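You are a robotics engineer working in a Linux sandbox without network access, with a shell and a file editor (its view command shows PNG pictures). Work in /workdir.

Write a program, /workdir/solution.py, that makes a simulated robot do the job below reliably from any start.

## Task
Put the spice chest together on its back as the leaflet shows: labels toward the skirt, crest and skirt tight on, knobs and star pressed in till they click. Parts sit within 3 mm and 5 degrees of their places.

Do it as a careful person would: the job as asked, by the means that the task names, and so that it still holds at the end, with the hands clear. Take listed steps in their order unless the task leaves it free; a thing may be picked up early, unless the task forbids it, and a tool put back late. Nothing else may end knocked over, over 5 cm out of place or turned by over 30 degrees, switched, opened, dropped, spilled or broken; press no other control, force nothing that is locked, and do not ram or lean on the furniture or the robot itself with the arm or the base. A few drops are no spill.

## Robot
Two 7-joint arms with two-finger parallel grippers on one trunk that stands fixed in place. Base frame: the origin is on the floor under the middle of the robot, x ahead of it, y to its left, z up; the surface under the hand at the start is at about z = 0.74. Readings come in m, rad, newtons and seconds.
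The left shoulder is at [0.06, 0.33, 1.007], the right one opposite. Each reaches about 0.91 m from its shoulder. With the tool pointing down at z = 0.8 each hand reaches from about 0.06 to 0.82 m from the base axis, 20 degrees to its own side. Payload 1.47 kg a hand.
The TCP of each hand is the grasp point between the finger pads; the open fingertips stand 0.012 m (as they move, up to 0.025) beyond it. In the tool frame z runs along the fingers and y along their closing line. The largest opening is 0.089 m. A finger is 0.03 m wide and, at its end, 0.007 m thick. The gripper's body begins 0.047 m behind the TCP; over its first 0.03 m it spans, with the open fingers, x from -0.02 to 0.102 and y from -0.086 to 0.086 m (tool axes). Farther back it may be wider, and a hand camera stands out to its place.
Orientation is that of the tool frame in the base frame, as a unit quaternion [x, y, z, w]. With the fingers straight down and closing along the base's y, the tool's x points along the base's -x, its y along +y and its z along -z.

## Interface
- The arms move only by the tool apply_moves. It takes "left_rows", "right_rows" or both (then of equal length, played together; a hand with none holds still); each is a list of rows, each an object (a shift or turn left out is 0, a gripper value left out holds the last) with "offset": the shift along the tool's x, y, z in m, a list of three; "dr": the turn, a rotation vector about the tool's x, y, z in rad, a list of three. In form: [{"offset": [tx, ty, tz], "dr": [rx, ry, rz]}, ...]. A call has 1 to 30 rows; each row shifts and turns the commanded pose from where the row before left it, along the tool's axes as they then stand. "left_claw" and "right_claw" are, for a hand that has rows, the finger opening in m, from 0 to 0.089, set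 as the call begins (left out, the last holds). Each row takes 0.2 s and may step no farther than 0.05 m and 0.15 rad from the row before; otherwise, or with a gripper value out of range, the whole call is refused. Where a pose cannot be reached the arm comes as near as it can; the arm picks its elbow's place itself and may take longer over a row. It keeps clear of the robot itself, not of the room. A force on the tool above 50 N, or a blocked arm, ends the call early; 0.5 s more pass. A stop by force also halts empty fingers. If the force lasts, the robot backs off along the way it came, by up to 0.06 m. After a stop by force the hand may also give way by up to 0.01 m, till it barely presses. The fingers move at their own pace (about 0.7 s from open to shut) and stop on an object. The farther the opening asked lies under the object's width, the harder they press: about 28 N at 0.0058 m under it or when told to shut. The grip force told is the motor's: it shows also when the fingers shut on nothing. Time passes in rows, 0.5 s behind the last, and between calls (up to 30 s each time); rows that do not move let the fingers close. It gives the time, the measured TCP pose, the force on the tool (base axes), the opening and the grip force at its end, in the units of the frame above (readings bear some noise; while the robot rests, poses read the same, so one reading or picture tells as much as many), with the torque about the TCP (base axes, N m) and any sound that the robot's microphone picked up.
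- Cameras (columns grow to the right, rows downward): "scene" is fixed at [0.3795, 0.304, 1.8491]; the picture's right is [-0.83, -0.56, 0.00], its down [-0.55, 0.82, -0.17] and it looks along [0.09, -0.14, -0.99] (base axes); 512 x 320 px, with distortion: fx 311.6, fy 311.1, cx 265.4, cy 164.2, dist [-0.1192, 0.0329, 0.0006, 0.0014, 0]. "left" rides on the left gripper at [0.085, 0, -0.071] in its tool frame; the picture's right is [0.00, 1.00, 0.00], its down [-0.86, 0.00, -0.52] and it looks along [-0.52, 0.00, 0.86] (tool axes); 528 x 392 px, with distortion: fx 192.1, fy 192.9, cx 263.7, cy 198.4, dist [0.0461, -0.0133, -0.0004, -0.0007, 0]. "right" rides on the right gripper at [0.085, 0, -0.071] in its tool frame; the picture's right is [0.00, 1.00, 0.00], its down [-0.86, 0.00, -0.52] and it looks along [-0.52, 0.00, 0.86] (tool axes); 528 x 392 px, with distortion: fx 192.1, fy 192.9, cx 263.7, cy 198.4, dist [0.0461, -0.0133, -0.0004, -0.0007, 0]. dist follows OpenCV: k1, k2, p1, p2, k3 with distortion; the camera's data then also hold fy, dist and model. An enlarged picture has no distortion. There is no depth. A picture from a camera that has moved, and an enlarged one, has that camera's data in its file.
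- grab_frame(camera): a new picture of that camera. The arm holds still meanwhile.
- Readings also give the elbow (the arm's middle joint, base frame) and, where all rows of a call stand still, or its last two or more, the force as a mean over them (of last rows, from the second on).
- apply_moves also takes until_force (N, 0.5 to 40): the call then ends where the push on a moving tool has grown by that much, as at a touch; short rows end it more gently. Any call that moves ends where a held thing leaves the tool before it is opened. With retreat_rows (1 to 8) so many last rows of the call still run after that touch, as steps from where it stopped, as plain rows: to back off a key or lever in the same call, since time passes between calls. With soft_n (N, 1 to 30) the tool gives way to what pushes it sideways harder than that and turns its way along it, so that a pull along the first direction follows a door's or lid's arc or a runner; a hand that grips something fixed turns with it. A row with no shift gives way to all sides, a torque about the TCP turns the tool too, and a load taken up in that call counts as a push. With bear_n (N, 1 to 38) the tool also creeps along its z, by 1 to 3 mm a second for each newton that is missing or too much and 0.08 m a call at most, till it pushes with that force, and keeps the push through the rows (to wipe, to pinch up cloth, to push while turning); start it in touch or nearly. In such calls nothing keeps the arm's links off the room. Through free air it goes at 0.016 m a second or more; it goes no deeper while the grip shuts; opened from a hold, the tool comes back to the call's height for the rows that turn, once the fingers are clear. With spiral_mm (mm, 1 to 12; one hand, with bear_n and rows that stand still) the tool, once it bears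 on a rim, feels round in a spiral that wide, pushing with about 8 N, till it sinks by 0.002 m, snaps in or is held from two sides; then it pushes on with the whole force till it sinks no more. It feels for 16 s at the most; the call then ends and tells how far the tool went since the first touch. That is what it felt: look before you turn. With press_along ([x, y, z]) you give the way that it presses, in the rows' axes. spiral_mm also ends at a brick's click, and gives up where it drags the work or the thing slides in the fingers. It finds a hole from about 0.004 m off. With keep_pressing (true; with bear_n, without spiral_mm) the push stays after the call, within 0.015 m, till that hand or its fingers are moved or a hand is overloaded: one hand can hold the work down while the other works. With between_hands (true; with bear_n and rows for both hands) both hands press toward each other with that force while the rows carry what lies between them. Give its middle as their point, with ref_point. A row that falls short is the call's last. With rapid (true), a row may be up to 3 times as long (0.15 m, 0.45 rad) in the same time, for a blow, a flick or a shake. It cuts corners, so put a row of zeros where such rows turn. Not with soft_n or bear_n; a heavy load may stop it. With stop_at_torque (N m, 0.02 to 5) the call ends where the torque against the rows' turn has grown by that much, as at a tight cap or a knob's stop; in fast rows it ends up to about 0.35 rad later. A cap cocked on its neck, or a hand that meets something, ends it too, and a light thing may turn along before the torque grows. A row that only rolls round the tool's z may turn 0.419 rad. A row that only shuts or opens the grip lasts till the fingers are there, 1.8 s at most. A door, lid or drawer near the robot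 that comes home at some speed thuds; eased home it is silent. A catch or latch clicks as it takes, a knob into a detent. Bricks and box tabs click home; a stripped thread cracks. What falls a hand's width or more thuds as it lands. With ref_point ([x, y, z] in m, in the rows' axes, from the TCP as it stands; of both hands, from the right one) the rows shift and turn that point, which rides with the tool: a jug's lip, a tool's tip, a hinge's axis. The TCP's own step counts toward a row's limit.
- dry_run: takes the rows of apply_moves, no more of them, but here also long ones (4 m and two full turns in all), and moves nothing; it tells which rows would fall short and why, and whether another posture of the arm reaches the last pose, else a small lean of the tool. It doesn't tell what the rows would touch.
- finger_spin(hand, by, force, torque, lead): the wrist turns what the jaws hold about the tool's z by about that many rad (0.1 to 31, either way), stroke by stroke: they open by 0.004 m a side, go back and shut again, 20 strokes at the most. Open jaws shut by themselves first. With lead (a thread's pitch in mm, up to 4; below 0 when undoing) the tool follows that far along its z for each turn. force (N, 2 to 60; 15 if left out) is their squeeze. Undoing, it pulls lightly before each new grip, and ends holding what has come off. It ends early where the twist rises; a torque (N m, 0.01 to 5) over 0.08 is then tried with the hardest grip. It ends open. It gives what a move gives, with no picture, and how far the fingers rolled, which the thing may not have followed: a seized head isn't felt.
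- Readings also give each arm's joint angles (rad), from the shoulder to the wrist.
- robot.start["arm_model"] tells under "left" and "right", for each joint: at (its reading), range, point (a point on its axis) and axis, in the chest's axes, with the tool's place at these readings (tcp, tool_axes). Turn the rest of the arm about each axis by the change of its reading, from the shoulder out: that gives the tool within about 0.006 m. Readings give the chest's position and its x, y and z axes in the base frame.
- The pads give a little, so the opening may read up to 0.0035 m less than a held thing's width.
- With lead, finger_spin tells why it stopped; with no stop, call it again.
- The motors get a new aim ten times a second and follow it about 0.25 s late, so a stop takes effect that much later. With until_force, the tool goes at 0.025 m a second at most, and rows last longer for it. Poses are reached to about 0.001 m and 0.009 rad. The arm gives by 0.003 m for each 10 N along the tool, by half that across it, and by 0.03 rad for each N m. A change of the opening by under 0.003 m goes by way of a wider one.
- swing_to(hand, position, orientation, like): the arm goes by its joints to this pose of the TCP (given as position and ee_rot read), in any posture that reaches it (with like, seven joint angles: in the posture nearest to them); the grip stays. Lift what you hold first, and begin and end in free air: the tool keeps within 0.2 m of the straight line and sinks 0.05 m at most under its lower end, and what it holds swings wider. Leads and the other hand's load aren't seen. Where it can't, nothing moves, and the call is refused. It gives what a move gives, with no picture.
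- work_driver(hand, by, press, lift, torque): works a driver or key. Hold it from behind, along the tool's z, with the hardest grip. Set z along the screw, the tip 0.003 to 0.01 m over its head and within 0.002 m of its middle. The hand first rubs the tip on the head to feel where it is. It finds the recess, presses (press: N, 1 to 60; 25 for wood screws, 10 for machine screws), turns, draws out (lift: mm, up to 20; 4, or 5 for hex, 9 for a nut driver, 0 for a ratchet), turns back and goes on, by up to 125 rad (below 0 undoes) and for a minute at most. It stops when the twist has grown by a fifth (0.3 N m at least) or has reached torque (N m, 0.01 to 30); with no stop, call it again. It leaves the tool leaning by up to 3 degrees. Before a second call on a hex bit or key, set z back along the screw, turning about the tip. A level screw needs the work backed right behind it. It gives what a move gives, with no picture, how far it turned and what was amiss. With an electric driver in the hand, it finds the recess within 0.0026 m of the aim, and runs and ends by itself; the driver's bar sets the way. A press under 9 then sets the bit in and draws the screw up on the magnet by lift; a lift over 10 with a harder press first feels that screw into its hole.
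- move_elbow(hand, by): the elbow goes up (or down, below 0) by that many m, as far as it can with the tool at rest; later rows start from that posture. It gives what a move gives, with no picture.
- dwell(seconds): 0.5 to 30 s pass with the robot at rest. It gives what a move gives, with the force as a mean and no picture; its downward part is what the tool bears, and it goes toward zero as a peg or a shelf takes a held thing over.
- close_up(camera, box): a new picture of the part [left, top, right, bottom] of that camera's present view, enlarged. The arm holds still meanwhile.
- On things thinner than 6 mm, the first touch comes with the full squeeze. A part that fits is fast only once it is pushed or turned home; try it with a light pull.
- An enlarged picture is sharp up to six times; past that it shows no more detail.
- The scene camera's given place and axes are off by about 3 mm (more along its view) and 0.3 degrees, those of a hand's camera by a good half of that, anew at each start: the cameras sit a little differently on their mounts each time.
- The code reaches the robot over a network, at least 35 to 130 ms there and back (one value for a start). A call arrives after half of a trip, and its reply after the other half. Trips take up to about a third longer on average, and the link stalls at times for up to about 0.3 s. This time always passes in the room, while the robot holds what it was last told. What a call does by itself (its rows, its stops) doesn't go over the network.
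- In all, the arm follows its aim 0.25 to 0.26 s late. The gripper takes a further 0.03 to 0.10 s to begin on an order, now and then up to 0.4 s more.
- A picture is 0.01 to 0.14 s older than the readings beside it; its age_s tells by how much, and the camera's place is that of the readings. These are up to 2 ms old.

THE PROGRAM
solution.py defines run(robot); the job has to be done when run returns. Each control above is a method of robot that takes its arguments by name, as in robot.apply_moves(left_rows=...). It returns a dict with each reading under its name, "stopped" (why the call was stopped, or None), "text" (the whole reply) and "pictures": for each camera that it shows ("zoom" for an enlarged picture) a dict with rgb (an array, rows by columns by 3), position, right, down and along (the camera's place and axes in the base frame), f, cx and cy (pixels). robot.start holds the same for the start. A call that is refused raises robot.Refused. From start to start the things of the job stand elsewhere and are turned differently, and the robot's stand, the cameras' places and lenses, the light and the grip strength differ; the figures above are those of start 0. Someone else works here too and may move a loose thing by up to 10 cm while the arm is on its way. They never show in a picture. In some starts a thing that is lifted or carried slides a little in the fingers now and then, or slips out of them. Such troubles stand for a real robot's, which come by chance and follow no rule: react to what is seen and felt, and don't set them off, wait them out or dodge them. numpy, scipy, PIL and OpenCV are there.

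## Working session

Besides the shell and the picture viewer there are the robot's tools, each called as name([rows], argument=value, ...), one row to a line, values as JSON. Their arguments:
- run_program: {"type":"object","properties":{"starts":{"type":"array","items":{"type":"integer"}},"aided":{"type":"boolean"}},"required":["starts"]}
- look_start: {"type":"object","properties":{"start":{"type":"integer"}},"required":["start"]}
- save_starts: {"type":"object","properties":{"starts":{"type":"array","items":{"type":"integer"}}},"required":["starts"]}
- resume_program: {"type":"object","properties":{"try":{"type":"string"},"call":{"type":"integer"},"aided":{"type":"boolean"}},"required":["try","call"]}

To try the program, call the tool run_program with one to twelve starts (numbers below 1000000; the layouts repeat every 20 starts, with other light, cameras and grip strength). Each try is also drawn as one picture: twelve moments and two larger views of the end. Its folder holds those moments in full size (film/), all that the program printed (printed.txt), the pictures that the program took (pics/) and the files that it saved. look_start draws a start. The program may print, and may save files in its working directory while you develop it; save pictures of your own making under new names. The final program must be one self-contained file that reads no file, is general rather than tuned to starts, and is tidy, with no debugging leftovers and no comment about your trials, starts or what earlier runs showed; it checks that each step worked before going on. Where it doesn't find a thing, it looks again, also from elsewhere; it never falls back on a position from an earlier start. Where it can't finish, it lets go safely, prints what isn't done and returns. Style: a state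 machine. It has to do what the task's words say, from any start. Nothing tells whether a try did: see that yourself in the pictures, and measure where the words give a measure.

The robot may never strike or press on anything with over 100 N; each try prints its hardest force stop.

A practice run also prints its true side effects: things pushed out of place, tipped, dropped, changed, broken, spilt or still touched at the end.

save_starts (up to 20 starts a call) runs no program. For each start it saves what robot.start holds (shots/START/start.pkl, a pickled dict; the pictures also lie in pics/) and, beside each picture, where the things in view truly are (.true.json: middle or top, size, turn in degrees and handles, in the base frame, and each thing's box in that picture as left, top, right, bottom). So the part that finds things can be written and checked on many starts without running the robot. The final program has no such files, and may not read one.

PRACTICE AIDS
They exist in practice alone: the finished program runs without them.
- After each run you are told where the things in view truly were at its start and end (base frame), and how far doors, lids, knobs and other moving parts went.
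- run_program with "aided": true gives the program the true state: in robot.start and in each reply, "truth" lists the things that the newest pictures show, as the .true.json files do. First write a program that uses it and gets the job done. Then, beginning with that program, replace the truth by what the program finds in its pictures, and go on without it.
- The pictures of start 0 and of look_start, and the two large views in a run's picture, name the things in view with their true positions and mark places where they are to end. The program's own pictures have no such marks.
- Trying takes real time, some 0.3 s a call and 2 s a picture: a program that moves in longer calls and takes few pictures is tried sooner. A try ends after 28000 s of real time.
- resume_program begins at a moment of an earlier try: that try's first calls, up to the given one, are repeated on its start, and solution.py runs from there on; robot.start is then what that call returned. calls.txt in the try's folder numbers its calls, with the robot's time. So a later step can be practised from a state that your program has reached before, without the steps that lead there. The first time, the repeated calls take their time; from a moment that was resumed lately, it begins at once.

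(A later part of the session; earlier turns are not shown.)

```bash
cd /workdir && ls src dev runs 2>/dev/null; wc -l src/*
```

```text
dev:
base.py
build.py
cal0.py
cal1.py
col.py
d1.py
d2.py
d3.py
dbg.py
e1.py
e2.py
e3.py
e4.py
lib.py
m1.py
m2.py
m3.py
m4.py
m5.py
m6.py
m7.py
mont.py
shots.py
t1.py
t2.py
t3.py
tail.py
vis0.py
vt.py
x0.py
x1.py

runs:
002_start4
003_start4
004_start4
005_start0
005_start11
005_start15
005_start2
006_start14
008_start14
009_start14
010_start14
010_start34
010_start54
011_start14
011_start34
011_start54
012_start114
012_start14
012_start74
012_start94
013_start0
014_start1
014_start10
014_start2
014_start3
014_start4
014_start5
014_start6
014_start7
014_start8
014_start9

src:
00_head.py
10_geometry.py
20_kinematics.py
30_shapes.py
40_vision.py
45_calibration.py
50_arm.py
55_parts.py
60_scene.py
65_planner.py
70_pilot.py
80_job.py
    26 src/00_head.py
    91 src/10_geometry.py
    70 src/20_kinematics.py
   264 src/30_shapes.py
   296 src/40_vision.py
    66 src/45_calibration.py
   169 src/50_arm.py
   135 src/55_parts.py
   242 src/60_scene.py
   289 src/65_planner.py
    77 src/70_pilot.py
   505 src/80_job.py
  2230 total
```

```bash
cd /workdir && cat src/00_head* src/10_geometry* src/20_kinematics* src/30_shapes*
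```

```text
"""Assembles the spice chest on its back, in the order of the leaflet.

The program is a state machine (class Job). It surveys the table with the hand cameras, fits a
model of every part to the pictures, and then places one part after the other. Each step looks
again before it grips and before it lets go, and is checked before the next one begins.

Units are metres, radians and newtons. A pose is a 4 x 4 matrix in the robot's base frame.
"""
import collections
import contextlib
import enum
import itertools
import re
from dataclasses import dataclass, field

import cv2
import numpy as np
from scipy import ndimage
from scipy.optimize import least_squares
from scipy.spatial import ConvexHull
from scipy.spatial.transform import Rotation

MM = 0.001
DEG = np.pi / 180
TABLE = 0.74
X, Y, Z = np.eye(3)


# ---------------------------------------------------------------------------------------------
# Geometry
# ---------------------------------------------------------------------------------------------

def pose(position=(0, 0, 0), rotation=np.eye(3)):
    """Pose or poses from positions (..., 3) and rotation matrices (..., 3, 3)."""
    position, rotation = np.asarray(position, float), np.asarray(rotation, float)
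    result = np.zeros(np.broadcast_shapes(position.shape[:-1], rotation.shape[:-2]) + (4, 4))
    result[..., :3, :3], result[..., :3, 3], result[..., 3, 3] = rotation, position, 1
    return result


def shift(x=0.0, y=0.0, z=0.0):
    return pose(np.stack(np.broadcast_arrays(x, y, z), -1))


def turn(axis, angle):
    """Pose or poses that turn about a unit axis through the origin."""
    angle = np.asarray(angle, float)[..., None, None]
    cross = np.cross(np.eye(3), axis)
    return pose(rotation=np.eye(3) + np.sin(angle) * cross + (1 - np.cos(angle)) * cross @ cross)


def twist(vector):
    """Pose or poses from six numbers: a shift and a rotation vector."""
    vector = np.asarray(vector, float)
    rotation = Rotation.from_rotvec(vector[..., 3:].reshape(-1, 3)).as_matrix()
    return pose(vector[..., :3], rotation.reshape(vector.shape[:-1] + (3, 3)))


def untwist(frame):
    vector = Rotation.from_matrix(frame[..., :3, :3].reshape(-1, 3, 3)).as_rotvec()
    return np.concatenate([frame[..., :3, 3], vector.reshape(frame.shape[:-2] + (3,))], -1)


def inverse(frame):
    back = np.swapaxes(frame[..., :3, :3], -1, -2)
    return pose(-(back @ frame[..., :3, 3:])[..., 0], back)


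def rotate(frame, vectors):
    return vectors @ np.swapaxes(frame[..., :3, :3], -1, -2)


def place(frame, points):
    """Points (n, 3) of a frame, or of many frames, in the frame's parent."""
    return rotate(frame, points) + frame[..., None, :3, 3]


def product(*stacks):
    """All products of one pose from each stack, as one stack."""
    result = np.eye(4)[None]
    for stack in stacks:
        result = (result[:, None] @ np.reshape(stack, (1, -1, 4, 4))).reshape(-1, 4, 4)
    return result


def norm(vectors):
    return np.linalg.norm(vectors, axis=-1)


def unit(vectors):
    return vectors / np.maximum(norm(vectors), 1e-12)[..., None]


def wrap(angle):
    return (angle + np.pi) % (2 * np.pi) - np.pi


def round_the_clock(count):
    return turn(Z, np.arange(count) * 2 * np.pi / count)


def raised(frame, height):
    return shift(z=height) @ frame


def apart(a, b):
    """Distance and angle between poses."""
    trace = np.einsum('...ij,...ij->...', a[..., :3, :3], b[..., :3, :3])
    return norm(a[..., :3, 3] - b[..., :3, 3]), np.arccos(np.clip((trace - 1) / 2, -1, 1))


def lean(frame):
    """Angle between a frame's z axis and the vertical."""
    return np.arccos(np.clip(frame[..., 2, 2], -1, 1))


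DOWN = turn(X, np.pi)


# ---------------------------------------------------------------------------------------------
# Kinematics
# ---------------------------------------------------------------------------------------------

class Chain:
    """Forward and inverse kinematics of one arm, for stacks of postures or poses."""

    JOINT_MARGIN = 0.15
    WRIST_REACH = 0.638

    def __init__(self, start, side):
        model = start['arm_model'][side]
        chest = pose(start['chest position'], np.transpose(start['chest axes']))
        self.at = np.array(model['at'])
        self.limits = np.array(model['range']).T
        self.points = place(chest, np.array(model['point']))
        self.axes = unit(rotate(chest, np.array(model['axis'])))
        axes = Rotation.from_matrix(np.transpose(model['tool_axes'])).as_matrix()
        self.tool = chest @ pose(model['tcp'], axes)
        self.shoulder = self.points[0]
        self.sense = np.sign(self.axes[0, 2])

    def forward(self, joints):
        """Tool poses, and the points and axes of all joints."""
        frame, points, axes = np.eye(4), [], []
        for i, (point, axis) in enumerate(zip(self.points, self.axes)):
            frame = frame @ pose(point) @ turn(axis, joints[..., i] - self.at[i]) @ pose(-point)
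            points.append(frame[..., :3, :3] @ point + frame[..., :3, 3])
            axes.append(frame[..., :3, :3] @ axis)
        return frame @ self.tool, np.stack(points, -2), np.stack(axes, -2)

    def stretch(self, tools):
        """Rough distance from the shoulder to the wrist, as a share of what the arm can span."""
        along = tools[..., :3, 2]
        flange = tools[..., :3, 3] - 0.247 * along - self.shoulder
        forearm = unit(flange) - 0.35 * Z
        outward = unit(forearm - np.sum(forearm * along, -1, keepdims=True) * along)
        return norm(flange - 0.076 * outward) / self.WRIST_REACH

    def solve(self, tools):
        """Postures with the elbow up for a stack of tool poses, and which of them are good."""
        offset = tools[:, :3, 3] - self.shoulder
        azimuth = np.arctan2(offset[:, 1], offset[:, 0])
        side = tools[:, :3, 1]
        yaw = np.arctan2(side[:, 0], -side[:, 1])
        outward = np.sum(tools[:, :2, 2] * unit(offset[:, :2]), -1)
        joints = np.zeros((len(tools), 7))
        joints[:, 0] = self.sense * azimuth
        joints[:, 3] = 1.2
        joints[:, 5] = 1.2 - 1.5 * np.arcsin(np.clip(outward, -1, 1))
        joints[:, 6] = -self.sense * wrap(yaw - azimuth)
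        upright = np.array([0, 0, 0.5, 0, 0.15, 0, 0])
        for step in range(22):
            tool, points, axes = self.forward(joints)
            spin = untwist(tools @ inverse(tool))[:, 3:]
            error = np.concatenate([tools[:, :3, 3] - tool[:, :3, 3], 0.3 * spin], -1)
            rows = np.concatenate([np.cross(axes, tool[:, None, :3, 3] - points), 0.3 * axes], -1)
            columns = np.swapaxes(rows, 1, 2)
            pull = -upright * joints * (step < 16)
            wanted = error[..., None] - columns @ pull[..., None]
            change = pull + (rows @ np.linalg.solve(columns @ rows + 1e-4 * np.eye(6), wanted))[..., 0]
            joints += change / np.maximum(1, np.abs(change).max(-1, keepdims=True) / 0.4)
        joints[:, 6] = wrap(joints[:, 6])
        inside = (joints > self.limits[0] + self.JOINT_MARGIN) & (joints < self.limits[1] - self.JOINT_MARGIN)
        span = norm(points[:, 4] - self.shoulder)
        good = (inside.all(-1) & (norm(error) < 0.5 * MM) & (span < self.WRIST_REACH) & (span > 0.19)
                & (np.abs(joints[:, 2]) < 0.9) & (np.abs(joints[:, 4]) < 1.9))
        return joints, good


# ---------------------------------------------------------------------------------------------
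# Shapes: everything is a union of convex solids, written down in millimetres
# ---------------------------------------------------------------------------------------------

class Solid:
    """The convex hull of some points. A decal is only a mark on another solid's surface."""

    def __init__(self, points, colour, decal=False):
        self.hull = ConvexHull(np.asarray(points, float) * MM)
        self.planes = np.unique(self.hull.equations.round(6), axis=0)
        self.colour, self.decal = colour, decal

    def moved(self, frame):
        return Solid(place(frame, self.hull.points) / MM, self.colour, self.decal)

    def contains(self, points):
        return (points @ self.planes[:, :3].T + self.planes[:, 3] < 1e-6).all(-1)

    def edges(self, spacing):
        """Rows of point, tangent and the normals of the two faces that meet there."""
        hull, rows = self.hull, []
        for face, neighbours in enumerate(hull.neighbors):
            for corner, other in enumerate(neighbours):
                first, second = hull.equations[[face, other], :3]
                if face < other and first @ second < 0.9999:
                    a, b = hull.points[np.delete(hull.simplices[face], corner)]
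                    count = int(norm(b - a) / spacing + 0.7)
                    rows += [[a + (b - a) * (i + 0.5) / count, unit(b - a), first, second] for i in range(count)]
        return np.reshape(rows, (-1, 4, 3))

    def faces(self, area, random):
        """Rows of point and normal, each for that much of the surface."""
        corners = self.hull.points[self.hull.simplices]
        sizes = norm(np.cross(corners[:, 1] - corners[:, 0], corners[:, 2] - corners[:, 0])) / 2
        face = np.searchsorted(np.cumsum(sizes), np.arange(area / 2, sizes.sum(), area))
        points = np.einsum('nk,nkj->nj', random.dirichlet(np.ones(3), len(face)), corners[face])
        return np.stack([points, self.hull.equations[face, :3]], 1)


def box(x, y, z, colour, decal=False):
    """A box from three ranges; a single number stands for the range from minus to plus that."""
    ranges = [(-r, r) if np.isscalar(r) else r for r in (x, y, z)]
    return Solid(list(itertools.product(*ranges)), colour, decal)


def prism(outline, z, colour):
    return Solid([(x, y, height) for x, y in outline for height in z], colour)


def lathe(profile, colour, centre=(0, 0, 0), axes=(X, Y, Z), sides=20, decal=False):
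    """A solid of revolution from (radius, height) pairs."""
    angles = np.arange(sides) * 2 * np.pi / sides
    points = [(r * np.cos(a), r * np.sin(a), height) for r, height in profile for a in angles]
    return Solid(np.array(points) @ np.array(axes) + centre, colour, decal)


def hole(x, y, z, radius):
    return lathe([(radius, 0), (radius, 0.2)], 'any', (x, y, z), sides=10, decal=True)


class Body:
    """A union of solids that rays can be cast at."""

    def __init__(self, solids):
        bulk = [solid for solid in solids if not solid.decal]
        self.planes = np.concatenate([solid.planes for solid in bulk]).astype(np.float32)
        self.first_plane = np.cumsum([0] + [len(solid.planes) for solid in bulk[:-1]])
        self.tints = np.array([COLOUR[solid.colour] for solid in bulk])
        points = np.concatenate([solid.hull.points for solid in bulk])
        self.corners = points[ConvexHull(points).vertices]
        self.middle = (points.min(0) + points.max(0)) / 2
        self.radius = norm(points - self.middle).max()

    def pierce(self, origins, directions, margin=0.0):
        """Where each ray enters each solid (grown by the margin); infinite where it misses."""
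        normals = self.planes[:, :3].T
        height = np.float32(origins) @ normals + (self.planes[:, 3] - np.float32(margin))
        rate = np.float32(directions) @ normals
        rate = np.where(np.abs(rate) < 1e-7, np.float32(1e-7), rate)
        at = -height / rate
        enter = np.maximum.reduceat(np.where(rate < 0, at, -np.inf), self.first_plane, -1)
        leave = np.minimum.reduceat(np.where(rate > 0, at, np.inf), self.first_plane, -1)
        return np.where((enter < leave) & (leave > 0), enter, np.inf)

    def shows(self, points, eye):
        """Which points of its surface the body doesn't hide from the eye."""
        return np.isinf(self.pierce(points, eye - points, -0.15 * MM)).all(-1)


class Shape(Body):
    """A body with the samples that it is recognised by. Its first solid has its main colour."""

    def __init__(self, solids, spacing):
        super().__init__(solids)
        self.solids, self.spacing, self.colour = solids, spacing, solids[0].colour
        random = np.random.default_rng(0)
        area = sum(solid.hull.area for solid in solids) / 500
        edges, faces = [], []
        for solid in solids:
            others = [other for other in solids if other is not solid]

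            def in_the_open(points):
                return ~np.any([other.contains(points) for other in others] + [np.zeros(len(points), bool)], 0)

            rows = solid.edges(spacing * MM)
            point, _, first, second = np.swapaxes(rows, 0, 1)
            edges.append(rows[in_the_open(point + 0.1 * MM * (first - 0.3 * second))
                              & in_the_open(point + 0.1 * MM * (second - 0.3 * first))])
            rows = solid.faces(area, random)
            faces.append(rows[in_the_open(rows[:, 0] + 0.1 * MM * rows[:, 1])])
        tints = [COLOUR[solid.colour] for solid in solids]
        self.edges, self.edge_tints = np.concatenate(edges), np.repeat(tints, [len(rows) for rows in edges])
        self.faces, self.face_tints = np.concatenate(faces), np.repeat(tints, [len(rows) for rows in faces])
        self.sharp = np.sum(self.edges[:, 2] * self.edges[:, 3], -1) < 0.9
        self.heart = self.faces[self.face_tints == COLOUR[self.colour], 0].mean(0)

    def joined(self, pieces):
        """This shape together with others, given as pairs of shape and pose."""
        return Shape(self.solids + [solid.moved(frame) for shape, frame in pieces for solid in shape.solids],
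                     self.spacing)


# Colours as (log brightness, log red over green, log blue over green), less those of the table
# top: mean and spread.
PALETTE = {
    'table': ((-0.15, 0.00, 0.00), (0.35, 0.045, 0.045)),
    'dark': ((-0.95, 0.19, -0.11), (0.30, 0.060, 0.060)),
    'wood': ((-0.10, 0.40, -0.44), (0.35, 0.060, 0.090)),
    'red': ((-0.50, 1.00, -0.19), (0.30, 0.150, 0.100)),
    'yellow': ((-0.15, 0.44, -0.97), (0.30, 0.070, 0.150)),
    'green': ((-0.27, -0.04, -0.36), (0.30, 0.060, 0.070)),
    'blue': ((-0.42, -0.11, 0.32), (0.30, 0.080, 0.080)),
    'cream': ((0.30, 0.21, -0.20), (0.30, 0.050, 0.075)),
    'brown': ((-0.48, 0.47, -0.35), (0.25, 0.060, 0.060)),
}
COLOUR = {name: index for index, name in enumerate([*PALETTE, 'any'])}

CASE_TOP = 62 * MM
CASE_FLOOR = 6 * MM
CASE_SIDE, CASE_INSIDE = 65 * MM, 50 * MM
GROOVE = 31.7 * MM
CELL_X, CELL_Y = 63.4 * MM, 26.5 * MM
DRAWER_HEIGHT = 68 * MM
BOARD_THICKNESS = 16 * MM
PEG = 8 * MM


def case_shape():
    solids = [box(102.5, 65, (0, 6), 'dark')]
    for s in (-1, 1):
        solids += [box(102.5, (53 * s, 65 * s), (6, 62), 'dark'), box((94.8 * s, 102.5 * s), 53, (6, 62), 'dark')]
        solids += [box(x, (50 * s, 53 * s), (6, 61.7), 'dark') for x in ((-94.8, -35.1), 28.3, (35.1, 94.8))]
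        solids += [box((91.8 * s, 94.8 * s), y, (6, 61.7), 'dark') for y in ((-50, -3.4), (3.4, 50))]
    return Shape(solids, 6)


def long_divider_shape():
    teeth = [box(x, 3, (28, 56), 'wood') for x in ((-94, -35.3), 28.1, (35.3, 94))]
    return Shape([box(94, 3, (0, 28), 'wood')] + teeth, 4)


def short_divider_shape():
    legs = [box((3.5 * s, 53 * s), 3, (0, 28), 'wood') for s in (-1, 1)]
    return Shape([box(53, 3, (28, 56), 'wood')] + legs, 3)


CREST_OUTLINE = [(0, 56), (5, 55.4), (10, 53.9), (20, 49), (40, 35), (50, 29), (60, 25), (68, 24), (80, 26.3),
                 (102.5, 31.2)]
SKIRT_OUTLINE = [(0, 33.8), (5, 31.3), (15, 24.5), (20, 22), (27, 21), (40, 22.3), (60, 26.5), (80, 32), (92, 34.3),
                 (102.5, 35)]


def board_shape(profile, marks=()):
    """A crest or skirt from one half of its outline; the origin is mid the edge with the dowels."""
    outline = [(-x, y) for x, y in profile[:0:-1]] + profile
    strips = [prism([(a[0], 0), (b[0], 0), b, a], (0, 16), 'dark') for a, b in zip(outline, outline[1:])]
    dowels = [lathe([(3.1, 0), (3.1, 8.5), (2, 10)], 'wood', (x, 0, 8), (X, Z, -Y), sides=12) for x in (-64, 64)]
    return Shape(strips + dowels + list(marks), 4)


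def drawer_shape(colour):
    """A drawer on its back, with the label toward its -y."""
    tray = [(s * (27.9 - inset), y, z) for s in (-1, 1) for inset, z in ((2.2, 0), (0, 4.5), (0, 56))
            for y in (-22.7 + inset, 20.7 - inset)]
    rails = [box((24 * s, 27.9 * s), (20.7, 22.7), (12, 56), 'wood') for s in (-1, 1)]
    marks = [box(20, (-22.2, -11.2), (68, 68.2), 'cream', decal=True), hole(0, 4, 68, 5)]
    return Shape([box(30, 25, (56, 68), colour), Solid(tray, 'wood')] + rails + marks, 3)


def peg_solid():
    return lathe([(2.3, 0), (3.4, 1.5), (3.4, 8)], 'wood', sides=12)


def knob_shape():
    head = lathe([(5.5, 12.5), (9.7, 16), (9.7, 24.5), (6, 28)], 'dark')
    return Shape([head, lathe([(6.75, 8), (5.5, 12.5)], 'dark'), peg_solid()], 1.5)


def star_shape():
    outline = [(r * np.sin(a), r * np.cos(a)) for r, a in zip([21, 9.5] * 5, np.arange(10) * 36 * DEG)]
    points = [prism([outline[i - 1], outline[i], outline[i + 1]], (8, 20), 'cream') for i in range(0, 10, 2)]
    return Shape([prism(outline[1::2], (8, 20), 'cream')] + points + [peg_solid()], 1.8)


RACK_SLOTS = (44, 0, -44)


def rack_shape():
    rails = [box(40, (slot + 3.5 * s, slot + 11 * s), (8, 22), 'wood') for slot in RACK_SLOTS for s in (-1, 1)]
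    return Shape([box(40, 58, (0, 8), 'wood')] + rails, 6)


STAND_HOLES = [(0, 75)] + [(x, y) for y in (8, -40, -88) for x in (25, -25)]
STAND_TOP = 18 * MM


def stand_shape():
    return Shape([box(42, 110, (0, 18), 'wood')] + [hole(x, y, 18, 4) for x, y in STAND_HOLES], 4)


def fingertip(width):
    """How far the fingertips stand beyond the TCP at that opening."""
    return np.sqrt(0.056 ** 2 - (width / 2 - 0.009) ** 2) - 0.031


def finger_solids(width):
    pad, tip = width / 2 / MM, fingertip(width) / MM
    solids = []
    for s in (-1, 1):
        knuckle = [(x, s * y, z) for x in (-11, 11) for y in (pad, pad + 17) for z in (tip - 55, tip - 40)]
        link = [(x, s * y, z) for x in (-14, 14) for y, z in ((50 + 0.82 * pad, tip - 63), (50 + 0.82 * pad, tip - 75), (30, -70))]
        solids += [box(16, (s * pad, s * (pad + 7)), (tip - 40, tip), 'any'),
                   box(7.5, (s * pad, s * (pad + 13)), (tip - 45, tip - 10), 'any'), Solid(knuckle + link, 'any')]
    return solids


def palm_solids():
    return [box(21, 50, (-75, -47), 'any'), box(34, 52, (-150, -75), 'any'), box((68, 103), 18, (-90, -53), 'any'),
            box((30, 100), 20, (-150, -90), 'any'), lathe([(45, -150), (48, -290)], 'any', sides=8)]


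class Hand(Body):
    """The gripper with its camera at one opening, and points on it for checking clearances."""

    known = {}

    def __init__(self, width):
        fingers, palm = finger_solids(width), palm_solids()
        super().__init__(fingers + palm)
        self.finger_points = self.wire(fingers, 6 * MM)
        self.palm_points = self.wire(palm, 18 * MM)

    @staticmethod
    def wire(solids, spacing):
        return np.concatenate([np.r_[solid.edges(spacing)[:, 0], solid.hull.points] for solid in solids])

    @classmethod
    def at(cls, width):
        key = round(width / MM)
        if key not in cls.known:
            cls.known[key] = cls(key * MM)
        return cls.known[key]
```

```bash
cd /workdir && cat src/40_vision* src/45_cal*
```

```text
# ---------------------------------------------------------------------------------------------
# Vision
# ---------------------------------------------------------------------------------------------

TONE_LOW, TONE_STEP, TONE_BINS = np.array([-2.2, -0.5, -1.5]), np.array([0.1, 0.03, 0.035]), (32, 62, 62)


def colour_table():
    """For each bin of tones: how well it agrees with each colour of the palette, from -1 to 1."""
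    tones = TONE_LOW + (np.indices(TONE_BINS).reshape(3, -1).T + 0.5) * TONE_STEP
    distance = np.stack([norm((tones - mean) / spread) for mean, spread in PALETTE.values()], -1)
    nearest = np.minimum(distance.min(-1, keepdims=True), 3.5)
    agreement = np.clip(1 - (distance - nearest) / 1.2, -1, 1)
    return np.c_[agreement, np.zeros(len(tones))].astype(np.float32)


AGREEMENT = colour_table()


def tones_of(rgb):
    mix = np.array([[1 / 3, 1 / 3, 1 / 3], [1, -1, 0], [0, -1, 1]], np.float32)
    return cv2.transform(np.log(rgb.astype(np.float32) + 6), mix)


def sample(image, pixels):
    """Interpolated values of an image at pixels (n, m, 2)."""
    return cv2.remap(image, np.float32(pixels), None, cv2.INTER_LINEAR, borderMode=cv2.BORDER_REPLICATE)


@dataclass
class Lens:
    """What is learnt about a camera: how it really sits on its mount, and how it sees the table top."""
    error: np.ndarray = field(default_factory=lambda: np.eye(4))
    table: np.ndarray = field(default_factory=lambda: np.array([4.7, -0.17, 0.09]))


class View:
    """One picture with its camera, and the hands and their loads as they stood at the time."""

    COARSE = 4

    def __init__(self, picture, lens):
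        self.rgb, self.lens = picture['rgb'], lens
        self.hands, self.loads = [], {}
        axes = np.c_[picture['right'], picture['down'], picture['along']]
        self.given = pose(picture['position'], Rotation.from_matrix(axes).as_matrix())
        self.focal = np.array([picture['f'], picture.get('fy', picture['f'])])
        self.centre = np.array([picture['cx'], picture['cy']])
        self.distortion = np.array(picture.get('dist', np.zeros(5)), float)
        self.size = np.array(self.rgb.shape[1::-1])
        self.cache = {}

    @property
    def frame(self):
        return self.given @ self.lens.error

    def remember(self, key, make):
        if key not in self.cache:
            self.cache[key] = make()
        return self.cache[key]

    def project(self, points):
        """Pixels of points, and which of them lie in the picture."""
        frame = self.frame
        local = (points - frame[:3, 3]) @ frame[:3, :3]
        depth = np.maximum(local[..., 2], 1e-3)
        x, y = np.clip(local[..., 0] / depth, -1.6, 1.6), np.clip(local[..., 1] / depth, -1.6, 1.6)
        if self.distortion.any():
            k1, k2, p1, p2, k3 = self.distortion
            r = x * x + y * y
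            gain = 1 + r * (k1 + r * (k2 + r * k3)) + 2 * (p1 * y + p2 * x)
            x, y = x * gain + p2 * r, y * gain + p1 * r
        u, v = x * self.focal[0] + self.centre[0], y * self.focal[1] + self.centre[1]
        inside = (local[..., 2] > 0.02) & (u > 1) & (v > 1) & (u < self.size[0] - 2) & (v < self.size[1] - 2)
        return np.stack([u, v], -1), inside

    def local_rays(self, pixels):
        matrix = np.array([[self.focal[0], 0, self.centre[0]], [0, self.focal[1], self.centre[1]], [0, 0, 1]])
        flat = cv2.undistortPoints(np.reshape(pixels, (-1, 1, 2)).astype(float), matrix, self.distortion)
        return unit(np.c_[flat[:, 0], np.ones(len(flat))]).reshape(np.shape(pixels)[:-1] + (3,))

    def grain(self, point):
        """The size of a pixel at that point."""
        return abs((point - self.frame[:3, 3]) @ self.frame[:3, 2]) / self.focal[0]

    def tones(self):
        return cv2.GaussianBlur(tones_of(self.rgb), (0, 0), 0.7)

    def table_tones(self, expected, tolerance):
        """The tones of those pixels that probably show the table top."""
        tones = tones_of(self.rgb[:self.size[1] * 3 // 4:5, ::5]).reshape(-1, 3)
        return tones[(np.abs(tones - expected) < (0.9, tolerance, tolerance)).all(-1)]

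    def bins(self):
        """Each pixel's row in the table of colours."""
        def make():
            table = self.table_tones(self.lens.table, 0.06)
            level = np.percentile(table[:, 0], 60) if len(table) > 400 else self.lens.table[0]
            reference = np.r_[np.clip(level, self.lens.table[0] - 0.2, self.lens.table[0] + 0.4), self.lens.table[1:]]
            index = ((self.tones() - np.float32(reference + TONE_LOW)) / np.float32(TONE_STEP)).astype(np.int32)
            return np.ravel_multi_index(np.moveaxis(index, -1, 0), TONE_BINS, mode='clip').astype(np.int32)
        return self.remember('bins', make)

    def layer(self, body, frame):
        """A coarse rendering of one body: its window in the picture, distances and colours."""
        def make():
            grid = np.stack(np.meshgrid(*[np.arange(0, n, self.COARSE) + 1.5 for n in self.size]), -1)
            rays = self.remember('rays', lambda: np.float32(self.local_rays(grid)))
            eye = inverse(frame) @ self.frame
            towards = (body.middle - eye[:3, 3]) @ eye[:3, :3]
            cone = np.sqrt(1 - (body.radius / norm(towards)) ** 2) if norm(towards) > body.radius else -1
            cells = np.flatnonzero(rays @ unit(towards) > cone)
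            hits = body.pierce(eye[:3, 3], rotate(eye, rays.reshape(-1, 3)[cells]))
            hits[hits < 0] = np.inf
            met = np.isfinite(hits).any(-1)
            return cells[met], hits[met].min(-1), body.tints[hits[met].argmin(-1)]
        return self.remember((body, frame.tobytes()), make)

    def backdrop(self, others):
        """Coarse pictures of the distance to, and the colour of, the robot and other known things."""
        shape = tuple(-(-self.size[::-1] // self.COARSE))
        distance, tint = np.full(shape, 9.0, np.float32), np.full(shape, -1)
        for body, frame in self.hands + others:
            cells, near, colours = self.layer(body, frame)
            front = near < distance.flat[cells]
            distance.flat[cells[front]], tint.flat[cells[front]] = near[front], colours[front]
        return cv2.erode(distance, np.ones((3, 3), np.uint8)), tint


class Sight:
    """A view as it is used to find one thing among known others."""

    def __init__(self, view, others):
        self.view, self.eye = view, view.frame[:3, 3]
        self.distance, self.tint = view.backdrop(others)

    def lookup(self, points):
        """For points: pixel rows and columns, whether they can be seen, and the colour known behind."""
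        pixels, inside = self.view.project(points)
        column, row = np.moveaxis(np.where(inside[..., None], pixels + 0.5, 0).astype(int), -1, 0)
        cell = row // View.COARSE, column // View.COARSE
        return row, column, inside & (norm(points - self.eye) < self.distance[cell] + 4 * MM), self.tint[cell]

    def agreement(self, points, tints):
        """How well the colours at points agree with those given, and where that says anything."""
        row, column, seen, behind = self.lookup(points)
        telling = seen & (behind != tints)
        return AGREEMENT[self.view.bins()[row, column], tints] * telling, telling

    def coverage(self, shape, poses):
        """For each pose, roughly: the agreeing less the disagreeing share of the surface."""
        eyes = place(inverse(poses), self.eye[None])
        faces, tints = shape.faces[::3], shape.face_tints[::3]
        facing = np.maximum(np.sum(unit(eyes - shape.middle) * faces[:, 1], -1), 0)
        return np.average(self.agreement(place(poses, faces[:, 0]), tints)[0], -1, facing + 1e-6)

    def visible_edges(self, shape, frame):
        """The edge samples that the shape doesn't hide itself, and which of all are on an outline."""
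        eye = place(inverse(frame), self.eye[None])[0]
        point, tangent, first, second = np.swapaxes(shape.edges, 0, 1)
        outline = np.sum((eye - point) * first, -1) * np.sum((eye - point) * second, -1) < 0
        chosen = np.flatnonzero((outline | shape.sharp) & (norm(np.cross(unit(eye - point), tangent)) > 0.3))
        return chosen[shape.shows(point[chosen], eye)], outline

    def probes(self, shape, frame):
        """Points of the shape that should show a colour (weight over 0) and points round it that should not."""
        eye = place(inverse(frame), self.eye[None])[0]
        facing = np.sum(unit(eye - shape.faces[:, 0]) * shape.faces[:, 1], -1)
        faces = np.flatnonzero(facing > 0.1)
        faces = faces[shape.shows(shape.faces[faces, 0], eye)]
        edges, outline = self.visible_edges(shape, frame)
        edges = edges[outline[edges]][::2]
        point, tangent, first, second = np.swapaxes(shape.edges[edges], 0, 1)
        out = unit(np.cross(point - eye, tangent))
        out *= np.sign(np.sum(out * (first + second), -1, keepdims=True)) * (1.2 * MM + 0.02 * shape.radius)
        rim = np.isinf(shape.pierce(eye, point + out - eye)).all(-1)
        band = np.full(rim.sum(), 0.5 / max(rim.sum(), 1))
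        return (np.concatenate([shape.faces[faces, 0], (point - out)[rim], (point + out)[rim]]),
                np.concatenate([shape.face_tints[faces], shape.edge_tints[edges][rim], shape.edge_tints[edges][rim]]),
                np.concatenate([facing[faces] / facing[faces].sum(), band, -band]))

    def colour_match(self, shape, frame):
        """The agreeing less the disagreeing share of the visible surface, and the share that tells anything."""
        points, tints, weights = self.probes(shape, frame)
        agreement, telling = self.agreement(place(frame, points), tints)
        return agreement @ np.maximum(weights, 0) / 1.5, telling @ np.maximum(weights, 0) / 1.5

    def edge_profiles(self, shape, frame, reach):
        """The visible edge points, the way across each, and the picture's edges along that way."""
        chosen, outline = self.visible_edges(shape, frame)
        point, tangent = shape.edges[:, 0], shape.edges[:, 1]
        world = place(frame, point)
        chosen = chosen[self.lookup(world[chosen])[2]]
        if len(chosen) < 6:
            return None
        world, tangent = world[chosen], rotate(frame, tangent[chosen])
        across = unit(np.cross(world - self.eye, tangent))
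        grain = max(self.view.grain(world.mean(0)), reach / 14)
        offsets = np.linspace(-1, 1, 41) * (reach + 2 * grain)
        line = world[:, None] + offsets[:, None] * across[:, None]
        tones = self.view.remember('tones', self.view.tones)
        profile = np.mean([sample(tones, self.view.project(line + s * grain * tangent[:, None])[0])
                           for s in (-0.8, 0.8)], 0)
        width = 0.6 * grain / (offsets[1] - offsets[0])
        slope = ndimage.gaussian_filter1d(profile, width, axis=1, order=1, mode='nearest') * 3.5 * width
        step = norm(slope * (1, 1.6, 1.6))
        peak = (step >= ndimage.maximum_filter1d(step, 3, axis=1)) & (np.abs(offsets) < offsets[-1] - grain)
        strength = peak * step ** 2 / (step ** 2 + 0.07 ** 2)
        rise, bend = np.gradient(step, axis=1), np.diff(step, 2, axis=1, prepend=0, append=0)
        fine = np.clip(-rise / np.minimum(bend, -1e-6), -0.5, 0.5) * (offsets[1] - offsets[0])
        return point[chosen], world, across, offsets + fine, strength, outline[chosen], np.full(len(chosen), grain)


@dataclass
class Fit:
    """A pose, with the share of the outline found in the pictures and the agreement of the colours."""
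    frame: np.ndarray
    outline: float = 0.0
    colour: float = 0.0

    @property
    def merit(self):
        return self.outline + 0.4 * self.colour

    @property
    def good(self):
        return self.outline > 0.55 and self.colour > 0.2 and self.merit > 0.78


CONVINCING = 0.97


def about(centre, axes, change):
    """The motion that shifts and turns by the change, in these axes and about this centre."""
    pivot = pose(centre, axes)
    return pivot @ twist(change) @ inverse(pivot)


def fit_edges(shape, frame, sights, axes, slack, reaches=(4 * MM, 1.5 * MM)):
    """Moves a pose, by about the slack (six numbers in those axes), till the shape's edges lie on the pictures'."""
    start, change, outline_found = frame, np.zeros(6), 0.0
    centre = place(start, shape.middle[None])[0]
    for reach in reaches:
        profiles = [found for found in (sight.edge_profiles(shape, frame, reach) for sight in sights) if found]
        if not profiles:
            return Fit(start)
        point, origin, across, offsets, strength, outline, grain = map(np.concatenate, zip(*profiles))
        finest = np.maximum(0.3 * MM, 0.55 * grain)
        for share in (0.7, 0.5, 0.35, 0.25, 0.15, 0.1, 0.1):
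            world = place(frame, point)
            miss = offsets - np.sum((world - origin) * across, -1, keepdims=True)
            spread = np.maximum(share * reach, finest)
            pull = strength * np.exp(-0.5 * (miss / spread[:, None]) ** 2)
            mass = pull.sum(-1) + 1e-9
            weight = mass / (mass + 0.3) * np.where(outline, 1, 0.5) / (3 * finest) ** 2
            rows = np.c_[across @ axes, np.cross(world - centre, across) @ axes]
            normal = rows.T @ (weight[:, None] * rows) + np.diag(slack ** -2.0)
            change += np.linalg.solve(normal, rows.T @ (weight * np.sum(pull * miss, -1) / mass) - change / slack ** 2)
            frame = about(centre, axes, change) @ start
        found = np.max(strength * np.exp(-0.5 * (miss / (1.6 * finest[:, None])) ** 2), -1)
        outline_found = np.average(found, weights=np.where(outline, 1, 0.3))
    agreeing, telling = np.sum([sight.colour_match(shape, frame) for sight in sights], 0)
    return Fit(frame, outline_found, agreeing / (telling + 0.05))


def distinct(shape, poses, scores, count, spacing):
    """The best of the poses, leaving out those that bring the shape near to where a better one has it."""
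    marks = place(poses, shape.middle + shape.radius * np.array([X, Y, Z, -X]) * 0.7)
    chosen, scores = [], scores.copy()
    while len(chosen) < count and np.isfinite(scores.max()):
        chosen.append(scores.argmax())
        scores[norm(marks - marks[chosen[-1]]).max(-1) < spacing] = -np.inf
    return poses[chosen]


def match_colours(shape, poses, sights, axes, free, step, count):
    """Climbs from the best of the poses, along three free motions, to where the colours agree most."""
    moves = np.zeros((27, 6))
    moves[:, free] = list(itertools.product((0, -1, 1), repeat=3))
    moves[:, 3:] /= shape.radius
    steps = step * 0.65 ** np.arange(max(2, np.log(0.9 * MM / step) / np.log(0.65)))
    rough = np.sum([sight.coverage(shape, poses) for sight in sights], 0)
    peaks, heights = [], []
    for frame in distinct(shape, poses, rough, 2 * count, 1.5 * step):
        for i, size in enumerate(steps):
            if i % 3 == 0:
                probes = [sight.probes(shape, frame) for sight in sights]
            tried = about(place(frame, shape.middle[None])[0], axes, moves * size) @ frame
            scores = np.sum([sight.agreement(place(tried, points), tints)[0] @ weights
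                             for sight, (points, tints, weights) in zip(sights, probes)], 0)
            frame = tried[scores.argmax()]
        peaks.append(frame)
        heights.append(scores.max())
    return distinct(shape, np.array(peaks), np.array(heights), count, 3 * MM)


def learn_table_colour(lens, views):
    for tolerance in (0.15, 0.08, 0.05):
        tones = np.concatenate([view.table_tones(lens.table, tolerance) for view in views])
        if len(tones) > 1000:
            lens.table = np.median(tones, 0)


def table_matches(views):
    """Marks on the table top found in two views each: rows of the two views' numbers and the two pixels."""
    half, search = 13, 15
    middle = np.mean([view.frame[:2, 3] for view in views], 0)
    steps = np.arange(-380, 380) * MM
    plane = np.stack(np.broadcast_arrays(middle[0] + steps, middle[1] + steps[:, None], TABLE), -1)
    photos, masks = [], []
    for view in views:
        pixels = view.project(plane)[0]
        light = sample(view.tones()[..., 0], pixels)
        photos.append(cv2.GaussianBlur(light, (0, 0), 1.0) - cv2.GaussianBlur(light, (0, 0), 4.0))
        steep = norm(plane[..., :2] - view.frame[:2, 3]) < 1.3 * (view.frame[2, 3] - TABLE)
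        bare = np.uint8((Sight(view, []).agreement(plane, COLOUR['table'])[0] > 0) & steep)
        bare = cv2.morphologyEx(bare, cv2.MORPH_CLOSE, np.ones((9, 9), np.uint8))
        bare[:half + search], bare[-half - search:], bare[:, :half + search], bare[:, -half - search:] = 0, 0, 0, 0
        masks.append(cv2.erode(bare, np.ones((2 * half + 7,) * 2, np.uint8)))
    matches = []
    for a, b in itertools.permutations(range(len(views)), 2):
        marks = cv2.goodFeaturesToTrack(photos[a], 40, 0.03, 14, mask=masks[a] & masks[b], blockSize=9)
        for u, v in [] if marks is None else marks[:, 0].astype(int):
            reach = half + search
            likeness = cv2.matchTemplate(photos[b][v - reach:v + reach + 1, u - reach:u + reach + 1],
                                         photos[a][v - half:v + half + 1, u - half:u + half + 1], cv2.TM_CCOEFF_NORMED)
            row, column = np.unravel_index(likeness.argmax(), likeness.shape)
            if likeness.max() < 0.7 or not (0 < row < 2 * search and 0 < column < 2 * search):
                continue
            lines = likeness[row, column - 1:column + 2], likeness[row - 1:row + 2, column]
            fine = [(low - high) / (2 * (low - 2 * top + high) - 1e-9) for low, top, high in lines]
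            moved = plane[v, u] + np.r_[np.array([column, row]) - search + fine, 0] * MM
            matches.append([a, b, *views[a].project(plane[v, u])[0], *views[b].project(moved)[0]])
    return np.reshape(matches, (-1, 6))


def calibrate(lens, views):
    """Finds how a hand camera sits on its mount, so that its views agree about the table top. Tells if they do."""
    learn_table_colour(lens, views)
    matches = table_matches(views)
    if len(matches) < 30:
        return False
    given = np.array([view.given for view in views])[matches[:, :2].astype(int)]
    rays = np.array([[views[int(a)].local_rays(pixels[:2]), views[int(b)].local_rays(pixels[2:])]
                     for a, b, *pixels in matches])

    def disagreement(error):
        frames = given @ twist(error * MM)
        way = np.einsum('...ij,...j->...i', frames[..., :3, :3], rays)
        spots = frames[..., :2, 3] + way[..., :2] * (TABLE - frames[..., 2, 3:]) / way[..., 2:]
        return np.r_[(spots[:, 0] - spots[:, 1]).ravel() / MM, 0.05 * error]

    error = np.zeros(6)
    for scale in (2.0, 0.35):
        result = least_squares(disagreement, error, loss='cauchy', f_scale=scale)
        error = result.x
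    lens.error = twist(error * MM)
    for view in views:
        view.cache.clear()
    return np.median(np.abs(result.fun)) < 0.5
```

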